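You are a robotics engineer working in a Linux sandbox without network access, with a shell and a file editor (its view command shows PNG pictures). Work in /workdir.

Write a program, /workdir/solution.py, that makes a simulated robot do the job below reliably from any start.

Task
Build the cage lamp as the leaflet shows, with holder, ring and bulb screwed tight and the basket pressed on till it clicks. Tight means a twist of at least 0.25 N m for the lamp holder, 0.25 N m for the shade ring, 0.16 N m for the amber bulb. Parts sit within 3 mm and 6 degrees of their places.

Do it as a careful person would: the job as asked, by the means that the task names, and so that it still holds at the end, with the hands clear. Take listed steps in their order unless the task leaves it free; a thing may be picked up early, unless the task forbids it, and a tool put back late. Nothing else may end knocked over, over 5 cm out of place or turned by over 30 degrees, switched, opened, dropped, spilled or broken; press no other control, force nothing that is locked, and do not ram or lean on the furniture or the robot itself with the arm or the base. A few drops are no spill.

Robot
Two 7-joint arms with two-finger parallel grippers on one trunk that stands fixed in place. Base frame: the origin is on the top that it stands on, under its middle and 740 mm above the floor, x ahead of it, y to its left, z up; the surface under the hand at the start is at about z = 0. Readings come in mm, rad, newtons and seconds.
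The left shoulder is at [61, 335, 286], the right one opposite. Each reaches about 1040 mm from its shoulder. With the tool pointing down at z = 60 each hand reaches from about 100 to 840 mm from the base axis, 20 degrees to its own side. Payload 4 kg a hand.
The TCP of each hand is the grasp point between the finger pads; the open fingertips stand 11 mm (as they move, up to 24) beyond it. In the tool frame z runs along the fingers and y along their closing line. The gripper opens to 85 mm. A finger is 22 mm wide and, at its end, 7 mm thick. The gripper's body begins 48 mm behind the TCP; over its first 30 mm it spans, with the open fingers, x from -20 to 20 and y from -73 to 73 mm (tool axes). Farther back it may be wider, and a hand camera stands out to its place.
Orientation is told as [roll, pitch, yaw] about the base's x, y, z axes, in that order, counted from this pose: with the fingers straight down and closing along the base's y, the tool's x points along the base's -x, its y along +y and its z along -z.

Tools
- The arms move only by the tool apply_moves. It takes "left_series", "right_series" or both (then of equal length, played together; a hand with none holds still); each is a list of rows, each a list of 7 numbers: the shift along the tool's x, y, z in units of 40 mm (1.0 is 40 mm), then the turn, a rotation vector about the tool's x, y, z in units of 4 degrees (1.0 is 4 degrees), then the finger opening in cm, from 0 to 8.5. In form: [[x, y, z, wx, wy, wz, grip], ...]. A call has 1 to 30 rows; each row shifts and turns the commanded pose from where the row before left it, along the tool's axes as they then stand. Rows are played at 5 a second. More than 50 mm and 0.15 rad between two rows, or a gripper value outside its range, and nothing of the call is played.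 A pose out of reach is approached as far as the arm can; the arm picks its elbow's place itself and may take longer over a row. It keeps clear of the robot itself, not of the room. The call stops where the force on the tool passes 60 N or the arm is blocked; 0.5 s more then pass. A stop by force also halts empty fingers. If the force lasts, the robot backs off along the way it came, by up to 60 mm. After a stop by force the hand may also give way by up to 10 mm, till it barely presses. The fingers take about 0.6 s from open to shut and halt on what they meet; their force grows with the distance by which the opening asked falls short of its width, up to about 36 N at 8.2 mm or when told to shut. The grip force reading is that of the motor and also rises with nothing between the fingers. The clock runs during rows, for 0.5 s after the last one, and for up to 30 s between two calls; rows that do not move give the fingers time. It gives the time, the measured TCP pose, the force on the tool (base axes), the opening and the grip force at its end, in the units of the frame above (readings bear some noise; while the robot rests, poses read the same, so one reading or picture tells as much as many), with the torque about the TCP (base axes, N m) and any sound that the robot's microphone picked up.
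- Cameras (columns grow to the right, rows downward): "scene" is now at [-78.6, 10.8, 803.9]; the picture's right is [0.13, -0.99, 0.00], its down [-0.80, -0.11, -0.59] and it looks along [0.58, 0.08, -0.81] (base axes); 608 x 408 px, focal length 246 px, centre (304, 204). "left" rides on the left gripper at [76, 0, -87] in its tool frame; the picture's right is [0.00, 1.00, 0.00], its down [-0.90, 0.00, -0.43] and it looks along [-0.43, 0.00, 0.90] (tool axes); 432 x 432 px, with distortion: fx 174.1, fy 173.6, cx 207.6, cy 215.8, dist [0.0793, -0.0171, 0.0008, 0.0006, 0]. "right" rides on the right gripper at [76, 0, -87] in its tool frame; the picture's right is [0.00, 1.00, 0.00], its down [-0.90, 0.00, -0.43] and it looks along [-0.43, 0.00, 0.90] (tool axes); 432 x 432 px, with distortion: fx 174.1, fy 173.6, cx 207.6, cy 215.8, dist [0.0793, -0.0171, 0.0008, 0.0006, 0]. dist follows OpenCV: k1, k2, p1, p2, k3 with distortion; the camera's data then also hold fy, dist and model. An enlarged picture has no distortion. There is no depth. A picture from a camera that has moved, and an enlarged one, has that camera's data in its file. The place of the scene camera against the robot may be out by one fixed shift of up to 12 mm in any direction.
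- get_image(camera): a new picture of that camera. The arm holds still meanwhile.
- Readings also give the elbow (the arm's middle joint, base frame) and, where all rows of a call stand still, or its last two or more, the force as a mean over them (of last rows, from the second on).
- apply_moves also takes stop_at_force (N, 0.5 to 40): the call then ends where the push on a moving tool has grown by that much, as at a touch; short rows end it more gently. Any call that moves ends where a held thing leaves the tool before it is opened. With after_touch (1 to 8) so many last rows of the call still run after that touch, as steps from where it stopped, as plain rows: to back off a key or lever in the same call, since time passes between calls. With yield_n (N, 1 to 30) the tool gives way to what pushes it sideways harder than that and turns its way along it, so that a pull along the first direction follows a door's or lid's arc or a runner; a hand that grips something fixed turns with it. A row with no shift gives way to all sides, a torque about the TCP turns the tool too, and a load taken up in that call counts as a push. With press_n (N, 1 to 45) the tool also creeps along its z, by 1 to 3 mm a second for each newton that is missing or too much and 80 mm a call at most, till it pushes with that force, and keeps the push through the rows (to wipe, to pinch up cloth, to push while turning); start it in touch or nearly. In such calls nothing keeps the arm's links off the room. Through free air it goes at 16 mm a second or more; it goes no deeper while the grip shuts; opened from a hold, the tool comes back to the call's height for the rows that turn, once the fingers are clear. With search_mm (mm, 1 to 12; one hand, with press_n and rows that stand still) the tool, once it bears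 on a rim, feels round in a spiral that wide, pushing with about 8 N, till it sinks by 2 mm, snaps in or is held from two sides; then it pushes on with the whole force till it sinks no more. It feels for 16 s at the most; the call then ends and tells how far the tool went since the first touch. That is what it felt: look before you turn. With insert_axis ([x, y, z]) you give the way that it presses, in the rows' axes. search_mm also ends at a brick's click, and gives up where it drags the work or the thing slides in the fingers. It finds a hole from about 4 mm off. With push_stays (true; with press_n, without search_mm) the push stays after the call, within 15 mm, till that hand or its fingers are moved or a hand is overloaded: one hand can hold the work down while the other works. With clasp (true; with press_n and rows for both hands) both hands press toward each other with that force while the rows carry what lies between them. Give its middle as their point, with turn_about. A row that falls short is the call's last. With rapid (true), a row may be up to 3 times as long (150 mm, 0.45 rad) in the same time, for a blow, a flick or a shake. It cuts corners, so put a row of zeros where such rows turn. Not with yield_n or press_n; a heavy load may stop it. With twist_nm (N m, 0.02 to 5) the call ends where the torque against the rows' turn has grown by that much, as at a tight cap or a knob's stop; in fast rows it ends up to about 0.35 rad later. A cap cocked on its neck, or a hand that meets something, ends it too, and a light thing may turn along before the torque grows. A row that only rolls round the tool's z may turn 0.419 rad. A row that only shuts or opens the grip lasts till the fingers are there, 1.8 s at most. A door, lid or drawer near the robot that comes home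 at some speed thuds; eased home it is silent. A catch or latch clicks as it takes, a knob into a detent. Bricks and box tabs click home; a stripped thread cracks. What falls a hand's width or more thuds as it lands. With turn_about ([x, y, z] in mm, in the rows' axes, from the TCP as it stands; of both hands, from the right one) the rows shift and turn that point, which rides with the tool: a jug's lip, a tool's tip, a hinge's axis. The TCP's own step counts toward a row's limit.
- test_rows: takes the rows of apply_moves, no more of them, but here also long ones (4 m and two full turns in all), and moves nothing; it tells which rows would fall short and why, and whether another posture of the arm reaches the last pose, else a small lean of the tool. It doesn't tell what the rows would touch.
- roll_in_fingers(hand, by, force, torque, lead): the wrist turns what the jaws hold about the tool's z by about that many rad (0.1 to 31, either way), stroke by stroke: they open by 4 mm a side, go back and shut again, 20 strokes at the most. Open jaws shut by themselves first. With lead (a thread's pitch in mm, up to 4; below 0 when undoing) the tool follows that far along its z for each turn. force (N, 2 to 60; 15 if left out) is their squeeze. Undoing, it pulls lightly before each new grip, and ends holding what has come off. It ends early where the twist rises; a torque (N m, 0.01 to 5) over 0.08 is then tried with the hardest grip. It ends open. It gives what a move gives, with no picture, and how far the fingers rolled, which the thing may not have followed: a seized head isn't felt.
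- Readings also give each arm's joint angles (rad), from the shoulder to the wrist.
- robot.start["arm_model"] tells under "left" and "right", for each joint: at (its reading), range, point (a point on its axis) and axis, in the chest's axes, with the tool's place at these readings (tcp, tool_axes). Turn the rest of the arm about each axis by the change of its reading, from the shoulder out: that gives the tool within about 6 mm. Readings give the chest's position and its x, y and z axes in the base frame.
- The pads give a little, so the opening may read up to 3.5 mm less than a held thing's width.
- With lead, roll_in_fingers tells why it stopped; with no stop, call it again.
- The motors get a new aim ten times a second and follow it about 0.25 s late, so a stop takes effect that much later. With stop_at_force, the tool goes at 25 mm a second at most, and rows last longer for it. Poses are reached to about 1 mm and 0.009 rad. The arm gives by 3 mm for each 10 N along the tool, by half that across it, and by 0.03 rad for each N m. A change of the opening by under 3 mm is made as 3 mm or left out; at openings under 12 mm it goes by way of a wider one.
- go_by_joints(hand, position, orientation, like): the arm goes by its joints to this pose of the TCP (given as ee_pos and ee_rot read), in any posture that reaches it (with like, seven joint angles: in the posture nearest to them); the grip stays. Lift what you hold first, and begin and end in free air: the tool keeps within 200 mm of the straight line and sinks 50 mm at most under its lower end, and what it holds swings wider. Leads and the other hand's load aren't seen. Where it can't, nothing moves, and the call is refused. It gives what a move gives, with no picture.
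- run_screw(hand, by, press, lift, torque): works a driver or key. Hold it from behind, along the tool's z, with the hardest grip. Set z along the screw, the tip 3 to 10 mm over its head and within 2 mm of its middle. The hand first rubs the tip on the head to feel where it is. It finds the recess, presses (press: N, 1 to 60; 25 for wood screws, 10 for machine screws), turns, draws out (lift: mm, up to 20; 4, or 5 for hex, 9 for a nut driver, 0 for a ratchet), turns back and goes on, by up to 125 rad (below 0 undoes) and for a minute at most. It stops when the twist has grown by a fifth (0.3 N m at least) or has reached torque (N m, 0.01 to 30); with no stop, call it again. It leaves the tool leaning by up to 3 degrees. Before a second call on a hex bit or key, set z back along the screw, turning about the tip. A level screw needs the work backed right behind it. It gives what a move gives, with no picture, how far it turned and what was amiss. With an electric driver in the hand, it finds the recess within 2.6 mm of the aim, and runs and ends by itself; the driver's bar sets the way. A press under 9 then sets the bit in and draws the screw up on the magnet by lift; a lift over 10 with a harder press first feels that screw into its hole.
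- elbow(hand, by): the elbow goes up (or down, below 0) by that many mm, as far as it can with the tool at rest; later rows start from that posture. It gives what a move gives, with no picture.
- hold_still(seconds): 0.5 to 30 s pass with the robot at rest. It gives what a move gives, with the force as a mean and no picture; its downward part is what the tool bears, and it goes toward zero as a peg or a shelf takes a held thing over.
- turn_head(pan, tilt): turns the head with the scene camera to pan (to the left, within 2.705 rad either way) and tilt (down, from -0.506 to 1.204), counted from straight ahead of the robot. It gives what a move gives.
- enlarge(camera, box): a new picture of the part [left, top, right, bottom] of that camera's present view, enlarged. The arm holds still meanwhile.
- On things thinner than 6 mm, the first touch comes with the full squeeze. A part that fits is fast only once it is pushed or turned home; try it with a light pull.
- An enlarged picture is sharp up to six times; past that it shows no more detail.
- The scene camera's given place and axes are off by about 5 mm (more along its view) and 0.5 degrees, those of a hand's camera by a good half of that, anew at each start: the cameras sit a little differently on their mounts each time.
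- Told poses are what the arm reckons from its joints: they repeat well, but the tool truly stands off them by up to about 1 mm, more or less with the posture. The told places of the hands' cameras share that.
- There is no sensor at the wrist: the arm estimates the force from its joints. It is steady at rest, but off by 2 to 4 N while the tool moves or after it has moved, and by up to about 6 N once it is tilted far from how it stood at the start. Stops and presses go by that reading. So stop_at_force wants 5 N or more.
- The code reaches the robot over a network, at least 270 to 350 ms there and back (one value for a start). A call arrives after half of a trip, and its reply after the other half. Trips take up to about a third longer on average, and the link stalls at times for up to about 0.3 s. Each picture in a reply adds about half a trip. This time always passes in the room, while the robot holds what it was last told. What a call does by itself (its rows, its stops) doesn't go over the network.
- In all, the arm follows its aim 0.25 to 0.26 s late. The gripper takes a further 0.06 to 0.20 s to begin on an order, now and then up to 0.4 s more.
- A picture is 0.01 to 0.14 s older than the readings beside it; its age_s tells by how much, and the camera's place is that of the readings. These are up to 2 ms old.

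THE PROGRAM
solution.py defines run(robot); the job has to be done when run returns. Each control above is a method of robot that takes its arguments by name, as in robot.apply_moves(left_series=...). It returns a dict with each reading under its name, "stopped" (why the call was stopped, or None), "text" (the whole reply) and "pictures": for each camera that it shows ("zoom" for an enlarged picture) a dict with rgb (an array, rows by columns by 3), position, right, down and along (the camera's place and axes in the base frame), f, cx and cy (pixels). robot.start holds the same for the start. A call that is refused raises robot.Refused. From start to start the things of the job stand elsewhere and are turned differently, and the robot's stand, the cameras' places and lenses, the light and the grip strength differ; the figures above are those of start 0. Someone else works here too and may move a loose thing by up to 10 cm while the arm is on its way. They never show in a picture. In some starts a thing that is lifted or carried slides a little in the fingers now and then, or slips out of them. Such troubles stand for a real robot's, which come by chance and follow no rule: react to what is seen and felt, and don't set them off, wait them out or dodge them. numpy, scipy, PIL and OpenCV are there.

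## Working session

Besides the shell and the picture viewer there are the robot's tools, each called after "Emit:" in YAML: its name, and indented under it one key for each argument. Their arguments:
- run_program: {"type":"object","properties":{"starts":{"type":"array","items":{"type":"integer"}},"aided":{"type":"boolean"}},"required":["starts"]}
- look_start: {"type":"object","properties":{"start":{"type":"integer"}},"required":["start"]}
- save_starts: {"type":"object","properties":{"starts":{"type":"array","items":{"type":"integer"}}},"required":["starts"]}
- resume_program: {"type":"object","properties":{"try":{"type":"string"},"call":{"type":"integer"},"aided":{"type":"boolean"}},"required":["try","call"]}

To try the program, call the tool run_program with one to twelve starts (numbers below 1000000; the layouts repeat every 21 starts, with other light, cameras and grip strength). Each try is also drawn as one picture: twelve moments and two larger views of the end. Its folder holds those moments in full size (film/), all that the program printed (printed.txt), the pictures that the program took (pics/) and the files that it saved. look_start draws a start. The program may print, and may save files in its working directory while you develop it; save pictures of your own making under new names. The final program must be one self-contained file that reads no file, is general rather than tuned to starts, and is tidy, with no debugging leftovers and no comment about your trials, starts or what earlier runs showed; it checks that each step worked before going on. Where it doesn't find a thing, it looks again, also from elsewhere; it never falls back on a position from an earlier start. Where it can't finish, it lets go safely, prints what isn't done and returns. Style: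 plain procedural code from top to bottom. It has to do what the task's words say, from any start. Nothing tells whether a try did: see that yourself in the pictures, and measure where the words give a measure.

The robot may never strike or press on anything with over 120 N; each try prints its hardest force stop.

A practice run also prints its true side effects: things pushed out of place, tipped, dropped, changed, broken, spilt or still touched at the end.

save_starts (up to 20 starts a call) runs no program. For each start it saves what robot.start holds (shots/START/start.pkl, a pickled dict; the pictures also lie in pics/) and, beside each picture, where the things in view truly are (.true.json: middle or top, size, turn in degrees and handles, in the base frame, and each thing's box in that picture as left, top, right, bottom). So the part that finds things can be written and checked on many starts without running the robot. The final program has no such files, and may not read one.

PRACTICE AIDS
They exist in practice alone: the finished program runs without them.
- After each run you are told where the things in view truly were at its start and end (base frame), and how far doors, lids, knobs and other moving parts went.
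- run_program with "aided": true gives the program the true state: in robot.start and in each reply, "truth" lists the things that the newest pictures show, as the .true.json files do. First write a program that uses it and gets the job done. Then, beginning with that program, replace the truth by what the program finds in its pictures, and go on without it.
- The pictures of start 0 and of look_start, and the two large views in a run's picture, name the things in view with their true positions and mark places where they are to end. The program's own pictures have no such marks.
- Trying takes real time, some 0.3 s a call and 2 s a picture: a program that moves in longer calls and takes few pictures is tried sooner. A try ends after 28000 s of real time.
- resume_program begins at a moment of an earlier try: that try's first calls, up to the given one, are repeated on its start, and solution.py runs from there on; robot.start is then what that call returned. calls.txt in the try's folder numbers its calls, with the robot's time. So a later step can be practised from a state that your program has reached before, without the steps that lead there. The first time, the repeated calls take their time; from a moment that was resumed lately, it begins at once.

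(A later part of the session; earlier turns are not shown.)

```bash
cd /workdir; ls; wc -l dev/*.py solution.py; cat mk.sh; grep -vE "^  [0-9]" runs/017_start0/log.txt | head -150
```

```text
__pycache__
dev
mk.sh
pics
runs
shots
solution.py
src
start0
tab.py
   136 dev/core1.py
    55 dev/e1.py
   103 dev/e2.py
    19 dev/e3.py
    81 dev/fit1.py
    57 dev/geo.py
    29 dev/kin0.py
    48 dev/lib0.py
    85 dev/mock.py
    10 dev/mont.py
    22 dev/off.py
   223 dev/p1.py
   397 dev/p2.py
   366 dev/p3.py
   454 dev/p4.py
    27 dev/rep.py
    83 dev/tail.py
  1529 solution.py
  3724 total
#!/bin/bash
# mk.sh [extra dev files]
cd /workdir; (cat dev/p1.py; echo; echo; cat dev/p2.py; echo; echo; cat dev/p3.py; echo; echo; cat dev/p4.py; for f in "$@"; do cat dev/$f.py; done) > solution.py; python3 -m py_compile solution.py && wc -l solution.py
= survey_table R001_survey_table 
    lamp o[460.3, 27.7, 0.0] m[460.3, 27.7, 55.0] t0.0 h116 TRUE lamp [460.0, 22.0, 45.0] y-64.0 t0
    leaflet o[186.0, 33.0, 0.0] m[186.0, 33.0, 0.0] t0.0 h92 TRUE leaflet [188.0, 27.0, 133.0] y93.0 t0
    stem board o[493.5, -232.2, 0.0] m[493.5, -232.2, 0.0] t0.0 h93 TRUE stem board [498.0, -242.0, 11.0] y93.0 t0
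    bulb board o[514.8, 338.5, 0.0] m[514.8, 338.5, 0.0] t0.0 h89 TRUE bulb board [512.0, 330.0, 14.0] y89.0 t0
    crown o[463.3, -255.0, 4.5] m[463.3, -255.0, 26.0] t0.0 h0 TRUE crown [461.0, -259.0, 30.0] y84.0 t0
    basket o[456.7, 311.7, 4.5] m[456.7, 311.7, 56.5] t0.0 h0 TRUE basket [450.0, 303.0, 61.0] y-32.0 t0
    holder o[645.0, -325.0, 4.5] m[645.0, -325.0, 33.6] t0.0 h0 TRUE holder [644.0, -328.0, 38.0] y93.0 t0
    bulb o[684.5, 325.0, 27.1] m[635.0, 325.0, 27.1] t90.0 h180 TRUE bulb [622.0, 317.0, 32.0] y-95.0 t90
    ring o[640.0, 256.7, 4.5] m[640.0, 256.7, 11.0] t0.0 h0 TRUE ring [635.0, 251.0, 16.0] y116.0 t0
    cup o[633.3, -206.7, 4.5] m[633.3, -206.7, 16.0] t0.0 h0 TRUE cup [630.0, -211.0, 21.0] y99.0 t0
    stem o[650.0, -125.0, 4.5] m[650.0, -125.0, 22.5] t0.0 h0 TRUE stem [647.0, -128.0, 27.0] y69.0 t0
> calibrate left call 15
= locate_lamp left R002_locate_lamp o[528.6, 92.2, -4.7] m[528.6, 92.2, 50.3] t0.0 h116 TRUE lamp [525.0, 89.0, 45.0] y-65.0 t0
= locate_lamp left R003_locate_lamp o[523.9, 91.5, -5.0] m[523.9, 91.5, 50.0] t0.0 h116 TRUE lamp [525.0, 89.0, 45.0] y-65.0 t0
= locate_lamp left R004_locate_lamp o[521.9, 90.5, -4.9] m[521.9, 90.5, 50.1] t0.0 h116 TRUE lamp [525.0, 89.0, 45.0] y-65.0 t0
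= locate_lamp left R005_locate_lamp o[523.0, 86.9, -4.4] m[523.0, 86.9, 50.6] t0.0 h116 TRUE lamp [525.0, 89.0, 45.0] y-65.0 t0
= locate_lamp left R006_locate_lamp o[526.5, 86.7, -5.1] m[526.5, 86.7, 49.9] t0.0 h116 TRUE lamp [525.0, 89.0, 45.0] y-65.0 t0
= locate_lamp left R007_locate_lamp o[528.4, 87.5, -4.7] m[528.4, 87.5, 50.3] t0.0 h116 TRUE lamp [525.0, 89.0, 45.0] y-65.0 t0
= calibrate left  [-2.3, -0.7, -4.2] [-0.17, -0.04, 0.0]
> calibrate right call 30
= locate_lamp right R008_locate_lamp o[524.2, 90.8, -0.4] m[524.2, 90.8, 54.6] t0.0 h116 TRUE lamp [525.0, 89.0, 45.0] y-65.0 t0
= locate_lamp right R009_locate_lamp o[524.4, 88.7, -1.2] m[524.4, 88.7, 53.8] t0.0 h116 TRUE lamp [525.0, 89.0, 45.0] y-65.0 t0
= locate_lamp right R010_locate_lamp o[524.3, 86.2, -0.6] m[524.3, 86.2, 54.4] t0.0 h116 TRUE lamp [525.0, 89.0, 45.0] y-65.0 t0
= locate_lamp right R011_locate_lamp o[527.1, 87.3, -0.4] m[527.1, 87.3, 54.6] t0.0 h116 TRUE lamp [525.0, 89.0, 45.0] y-65.0 t0
= locate_lamp right R012_locate_lamp o[526.8, 89.6, -1.4] m[526.8, 89.6, 53.6] t0.0 h116 TRUE lamp [525.0, 89.0, 45.0] y-65.0 t0
= locate_lamp right R013_locate_lamp o[527.1, 91.4, -0.5] m[527.1, 91.4, 54.5] t0.0 h116 TRUE lamp [525.0, 89.0, 45.0] y-65.0 t0
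= calibrate right  [-1.9, -1.4, -0.6] [-0.12, -0.02, 0.32]
> mount stem call 44
> take stem call 44
> plan_take stem call 44
= plan_take stem  right [650.0, -125.0, 42.0] z[0.0, 0.0, -1.0] w40 lean0
> measure stem call 48
= measure stem  1.18 o[647.5, -128.6, 9.0] m[647.5, -128.6, 27.0] t0.0 h0
= locate right stem R014_locate True o[647.5, -128.6, 9.0] m[647.5, -128.6, 27.0] t0.0 h0 TRUE stem [647.0, -128.0, 27.0] y69.0 t0
> plan_take stem call 48
= plan_take stem  right [647.5, -128.6, 46.5] z[0.0, 0.0, -1.0] w40 lean0
= see_in_hand right stem R015_see_in_hand was [-0.2, 0.0, 37.2] now [0.2, 0.1, 36.1] d0.2 world o[647.3, -128.4, 10.1] m[647.3, -128.4, 28.1] t0.2 h150 TRUE stem [647.0, -128.0, 27.0] y69.0 t0
= see_in_hand right stem R016_see_in_hand was [0.2, 0.1, 36.1] now [0.1, -0.1, 36.3] d0.3 world o[647.2, -129.0, 70.1] m[647.1, -129.0, 88.1] t0.1 h150 TRUE stem [647.0, -129.0, 87.0] y69.0 t0
> put_on right call 56
= see_in_hand right stem R017_see_in_hand was [0.1, -0.1, 36.3] now [0.5, -1.0, 36.5] d0.2 world o[525.1, 89.0, 114.7] m[525.1, 88.9, 132.7] t0.3 h176 TRUE stem [525.0, 89.0, 132.0] y95.0 t0
= locate_lamp right R018_locate_lamp o[525.6, 88.8, -0.0] m[525.6, 88.8, 55.0] t0.0 h116 TRUE lamp [525.0, 89.0, 45.0] y-65.0 t0
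= locate_lamp right  o[525.6, 89.1, -0.0] m[525.6, 89.1, 55.0] t0.0 h116 TRUE lamp [525.0, 89.0, 45.0] y-65.0 t0
= see_on_lamp right stem 42 R019_see_on_lamp 0.67 o[525.6, 89.6, 44.9] m[525.4, 89.5, 62.9] t0.7 h116 TRUE stem [526.0, 89.0, 60.0] y95.0 t0 TRUE lamp [525.0, 89.0, 45.0] y-65.0 t0
> mount cup call 66
> take cup call 66
> plan_take cup call 66
= plan_take cup  right [632.1, -214.2, 32.4] z[0.0, 0.0, -1.0] w72 lean0
> measure cup call 70
= measure cup  1.29 o[630.1, -211.4, 9.0] m[630.1, -211.4, 20.5] t0.0 h0
= locate right cup R020_locate True o[630.1, -211.4, 9.0] m[630.1, -211.4, 20.5] t0.0 h0 TRUE cup [630.0, -211.0, 21.0] y99.0 t0
> plan_take cup call 70
= plan_take cup  right [630.1, -211.4, 32.9] z[0.0, 0.0, -1.0] w72 lean0
> measure cup call 73
= measure cup  1.26 o[630.2, -211.4, 9.0] m[630.2, -211.4, 20.5] t0.0 h0
= locate right cup R021_locate True o[630.2, -211.4, 9.0] m[630.2, -211.4, 20.5] t0.0 h0 TRUE cup [630.0, -211.0, 21.0] y99.0 t0
> plan_take cup call 73
= plan_take cup  right [630.2, -211.4, 32.9] z[0.0, 0.0, -1.0] w72 lean0
= see_in_hand right cup R022_see_in_hand was [-0.1, -0.4, 23.6] now [0.3, -0.5, 22.3] d0.2 world o[630.0, -211.1, 10.3] m[630.0, -211.1, 21.8] t0.2 h105 TRUE cup [630.0, -211.0, 21.0] y99.0 t0
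= see_in_hand right cup R023_see_in_hand was [0.3, -0.5, 22.3] now [0.4, 0.1, 22.8] d0.3 world o[630.7, -211.1, 70.1] m[630.7, -211.1, 81.6] t0.1 h105 TRUE cup [630.0, -211.0, 80.0] y99.0 t0
> put_on right call 81
= see_in_hand right cup R024_see_in_hand was [0.4, 0.1, 22.8] now [0.2, 0.1, 22.6] d0.1 world o[525.7, 89.3, 115.2] m[525.7, 89.2, 126.7] t0.3 h116 TRUE cup [526.0, 89.0, 125.0] y110.0 t0
= locate_lamp right R025_locate_lamp o[525.5, 89.1, -0.0] m[525.5, 89.1, 55.0] t0.0 h116 TRUE lamp [525.0, 89.0, 45.0] y-65.0 t0
= locate_lamp right  o[525.8, 89.1, -0.0] m[525.8, 89.1, 55.0] t0.0 h116 TRUE lamp [525.0, 89.0, 45.0] y-65.0 t0
= see_on_lamp right cup 78 R026_see_on_lamp 0.67 o[526.1, 89.1, 79.3] m[526.1, 89.1, 90.8] t0.3 h116 TRUE cup [526.0, 89.0, 90.0] y110.0 t0 TRUE lamp [525.0, 89.0, 45.0] y-65.0 t0
> mount holder call 91
> take holder call 91
> plan_take holder call 91
= plan_take holder  right [645.0, -332.5, 63.3] z[0.0, 0.0, -1.0] w60 lean0
> measure holder call 95
= measure holder  1.09 o[644.4, -327.7, 9.0] m[644.4, -327.7, 38.2] t0.0 h0
= locate right holder R027_locate True o[644.4, -327.7, 9.0] m[644.4, -327.7, 38.2] t0.0 h0 TRUE holder [644.0, -328.0, 38.0] y93.0 t0
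> plan_take holder call 95
= plan_take holder  right [644.4, -327.7, 67.8] z[0.0, 0.0, -1.0] w60 lean0
= see_in_hand right holder R028_see_in_hand was [-0.1, 0.2, 58.7] now [0.5, 0.4, 57.9] d0.6 world o[644.9, -327.4, 9.8] m[644.7, -327.6, 39.0] t0.6 h45 TRUE holder [644.0, -328.0, 38.0] y93.0 t0
= see_in_hand right holder R029_see_in_hand was [0.5, 0.4, 57.9] now [0.2, 0.6, 59.2] d0.3 world o[645.3, -328.2, 69.5] m[645.0, -328.3, 98.7] t0.5 h45 TRUE holder [644.0, -328.0, 98.0] y93.0 t0
> put_on right call 103
= see_in_hand right holder R030_see_in_hand was [0.2, 0.6, 59.2] now [0.3, 0.5, 57.8] d0.2 world o[525.8, 89.4, 126.8] m[525.7, 89.2, 155.9] t0.4 h56 TRUE holder [525.0, 89.0, 155.0] y104.0 t0
= locate_lamp right R031_locate_lamp o[526.1, 89.0, -0.0] m[526.1, 89.0, 60.5] t0.0 h116 TRUE lamp [525.0, 89.0, 45.0] y-65.0 t0
= locate_lamp right  o[525.9, 88.6, -0.0] m[525.9, 88.6, 60.5] t0.0 h116 TRUE lamp [526.0, 89.0, 45.0] y-66.0 t0
= see_on_lamp right holder 86 R032_see_on_lamp 0.65 o[526.4, 89.3, 87.4] m[526.3, 89.2, 116.6] t0.4 h116 TRUE holder [526.0, 89.0, 115.0] y103.0 t0 TRUE lamp [526.0, 89.0, 45.0] y-66.0 t0
> screw right holder call 113
= locate_lamp right R033_locate_lamp o[526.1, 88.7, -0.0] m[526.1, 88.7, 60.5] t0.0 h116 TRUE lamp [526.0, 89.0, 45.0] y-66.0 t0
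> tighten right holder call 134
> tighten right holder call 145
> tighten right holder call 156
> tighten right holder call 173
> tighten right holder call 190
= locate_lamp right  o[525.8, 89.7, -0.0] m[525.8, 89.7, 60.5] t0.0 h116 TRUE lamp [525.0, 90.0, 45.0] y-65.0 t0
= see_on_lamp right holder 82 R034_see_on_lamp 0.69 o[524.5, 89.0, 83.0] m[524.8, 89.2, 112.2] t0.8 h116 TRUE holder [525.0, 90.0, 111.0] y84.0 t0 TRUE lamp [525.0, 90.0, 45.0] y-65.0 t0
> mount crown call 200
> take crown call 200
> plan_take crown call 200
= plan_take crown  right [378.8, -301.2, 61.1] z[0.0, 0.0, -1.0] w23 lean0
> measure crown call 204
= measure crown  1.23 o[461.7, -258.0, 10.3] m[461.5, -258.0, 31.8] t0.4 h-155
= locate right crown R035_locate True o[461.7, -258.0, 10.3] m[461.5, -258.0, 31.8] t0.4 h-155 TRUE crown [461.0, -259.0, 30.0] y84.0 t0
> plan_take crown call 204
= plan_take crown  right [374.2, -249.9, 66.3] z[0.01, 0.0, -1.0] w23 lean0
> measure crown call 207
= measure crown  1.23 o[462.0, -258.4, 10.2] m[461.9, -258.3, 31.6] t0.3 h-156
= locate right crown R036_locate True o[462.0, -258.4, 10.2] m[461.9, -258.3, 31.6] t0.3 h-156 TRUE crown [461.0, -259.0, 30.0] y84.0 t0
> plan_take crown call 207
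= plan_take crown  right [374.7, -249.0, 66.2] z[0.01, -0.0, -1.0] w23 lean0
= see_in_hand right crown R037_see_in_hand was [-0.2, 87.4, 56.0] now [-0.2, 87.5, 55.5] d0.1 world o[462.1, -258.4, 10.6] m[462.0, -258.4, 32.1] t0.3 h84 TRUE crown [461.0, -259.0, 30.0] y84.0 t0
= see_in_hand right crown R038_see_in_hand was [-0.2, 87.5, 55.5] now [0.6, 87.1, 56.6] d0.8 world o[462.4, -257.8, 70.4] m[462.5, -257.9, 91.8] t0.3 h84 TRUE crown [462.0, -258.0, 90.0] y84.0 t0
> put_on right call 215
= see_in_hand right crown R039_see_in_hand was [0.6, 87.1, 56.6] now [-0.2, 86.7, 57.0] d0.3 world o[525.6, 89.2, 164.4] m[525.7, 89.2, 185.8] t0.4 h116 TRUE crown [526.0, 89.0, 184.0] y116.0 t1
= locate_lamp right R040_locate_lamp o[525.9, 90.4, -0.0] m[525.9, 90.4, 80.1] t0.0 h116 TRUE lamp [525.0, 90.0, 45.0] y-65.0 t0
= locate_lamp right  o[526.6, 90.1, -0.0] m[526.6, 90.1, 80.1] t0.0 h-69 TRUE lamp [525.0, 90.0, 45.0] y-65.0 t0
= see_on_lamp right crown 112 R041_see_on_lamp 0.64 o[526.9, 91.4, 113.2] m[526.7, 91.3, 134.7] t0.3 h-69 TRUE crown [526.0, 91.0, 133.0] y112.0 t0 TRUE lamp [525.0, 90.0, 45.0] y-65.0 t0
> mount ring call 226
> take ring call 226
> plan_take ring call 226
= plan_take ring  left [640.0, 256.7, 32.0] z[0.0, 0.0, -1.0] w74 lean0
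> measure ring call 231
= measure ring  1.32 o[635.0, 250.6, 9.0] m[635.0, 250.6, 15.5] t0.0 h0
= locate left ring R042_locate True o[635.0, 250.6, 9.0] m[635.0, 250.6, 15.5] t0.0 h0 TRUE ring [635.0, 251.0, 16.0] y116.0 t0
> plan_take ring call 231
= plan_take ring  left [635.0, 250.6, 31.5] z[0.0, 0.0, -1.0] w74 lean0
= see_in_hand left ring R043_see_in_hand was [-0.3, -0.0, 22.3] now [0.1, 0.2, 20.6] d0.2 world o[634.9, 250.1, 10.7] m[634.9, 250.1, 17.2] t0.2 h-75 TRUE ring [635.0, 251.0, 16.0] y116.0 t0
= see_in_hand left ring R044_see_in_hand was [0.1, 0.2, 20.6] now [-0.1, -0.3, 21.8] d0.2 world o[635.4, 250.9, 70.3] m[635.4, 250.9, 76.8] t0.4 h-75 TRUE ring [635.0, 251.0, 76.0] y116.0 t0
> put_on left call 239
= see_in_hand left ring R045_see_in_hand was [-0.1, -0.3, 21.8] now [-0.8, 0.4, 22.1] d0.2 world o[525.8, 89.7, 180.1] m[525.8, 89.7, 186.6] t0.2 h-84 TRUE ring [526.0, 90.0, 185.0] y107.0 t0
= locate_lamp left R046_locate_lamp o[525.9, 90.3, 0.0] m[525.9, 90.3, 87.5] t0.0 h-69 TRUE lamp [525.0, 90.0, 45.0] y-65.0 t0
= locate_lamp left  o[526.9, 90.8, 0.0] m[526.9, 90.8, 87.5] t0.0 h-69 TRUE lamp [526.0, 90.0, 45.0] y-65.0 t0
= see_on_lamp left ring 122 R047_see_on_lamp 0.66 o[526.2, 89.1, 124.5] m[526.2, 89.3, 131.0] t1.4 h-69 TRUE ring [526.0, 90.0, 129.0] y110.0 t0 TRUE lamp [526.0, 90.0, 45.0] y-65.0 t0
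> screw left ring call 250
= locate_lamp left R048_locate_lamp o[526.6, 90.9, 0.0] m[526.6, 90.9, 87.5] t0.0 h-69 TRUE lamp [526.0, 90.0, 45.0] y-65.0 t0
> tighten left ring call 259
> tighten left ring call 288
> tighten left ring call 299
= locate_lamp left  o[526.7, 90.7, 0.0] m[526.7, 90.7, 87.5] t0.0 h-69 TRUE lamp [526.0, 90.0, 45.0] y-61.0 t0
= see_on_lamp left ring 114.3 R049_see_on_lamp 0.63 o[526.3, 89.5, 117.2] m[526.3, 89.6, 123.7] t0.3 h-69 TRUE ring [526.0, 90.0, 121.0] y93.0 t0 TRUE lamp [526.0, 90.0, 45.0] y-61.0 t0
> mount bulb call 307
> take bulb call 307
> plan_take bulb call 307
= plan_take bulb  left [603.9, 321.2, 37.8] z[0.26, 0.0, -0.97] w65 lean75
> measure bulb call 312
= measure bulb  0.76 o[671.7, 312.0, 31.6] m[622.4, 316.3, 31.6] t90.0 h175
= locate left bulb R050_locate True o[671.7, 312.0, 31.6] m[622.4, 316.3, 31.6] t90.0 h175 TRUE bulb [622.0, 317.0, 32.0] y-95.0 t90
> plan_take bulb call 312
= plan_take bulb  left [600.1, 318.2, 42.3] z[0.26, -0.02, -0.97] w65 lean75
= see_in_hand left bulb R051_see_in_hand was [66.4, 0.8, 28.3] now [66.6, 0.8, 27.3] d0.8 world o[671.6, 312.0, 32.6] m[622.3, 316.2, 31.9] t90.8 h-179 TRUE bulb [622.0, 317.0, 32.0] y-95.0 t90
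= see_in_hand left bulb R052_see_in_hand was [66.6, 0.8, 27.3] now [66.6, -0.1, 27.6] d0.4 world o[671.5, 311.9, 93.2] m[622.2, 316.4, 92.8] t90.4 h-157 TRUE bulb [622.0, 317.0, 92.0] y-95.0 t90
> put_on left call 320
= see_in_hand left bulb R053_see_in_hand was [66.6, -0.1, 27.6] now [66.8, -0.2, 28.4] d0.9 world o[527.0, 89.6, 179.6] m[526.9, 90.4, 229.1] t0.9 h81 TRUE bulb [528.0, 90.0, 229.0] y-22.0 t0
= locate_lamp left R054_locate_lamp o[525.6, 90.1, 0.0] m[525.6, 90.1, 87.5] t0.0 h-69 TRUE lamp [526.0, 90.0, 45.0] y-61.0 t0
= see_in_hand left bulb R055_see_in_hand was [66.8, -0.2, 28.4] now [66.7, -0.3, 29.2] d0.6 world o[525.4, 89.7, 179.6] m[525.5, 90.2, 229.1] t0.5 h81 TRUE bulb [526.0, 90.0, 229.0] y-22.0 t0
= locate_lamp left R056_locate_lamp o[524.1, 90.8, 0.0] m[524.1, 90.8, 87.5] t0.0 h-69 TRUE lamp [524.0, 91.0, 45.0] y-61.0 t0
```

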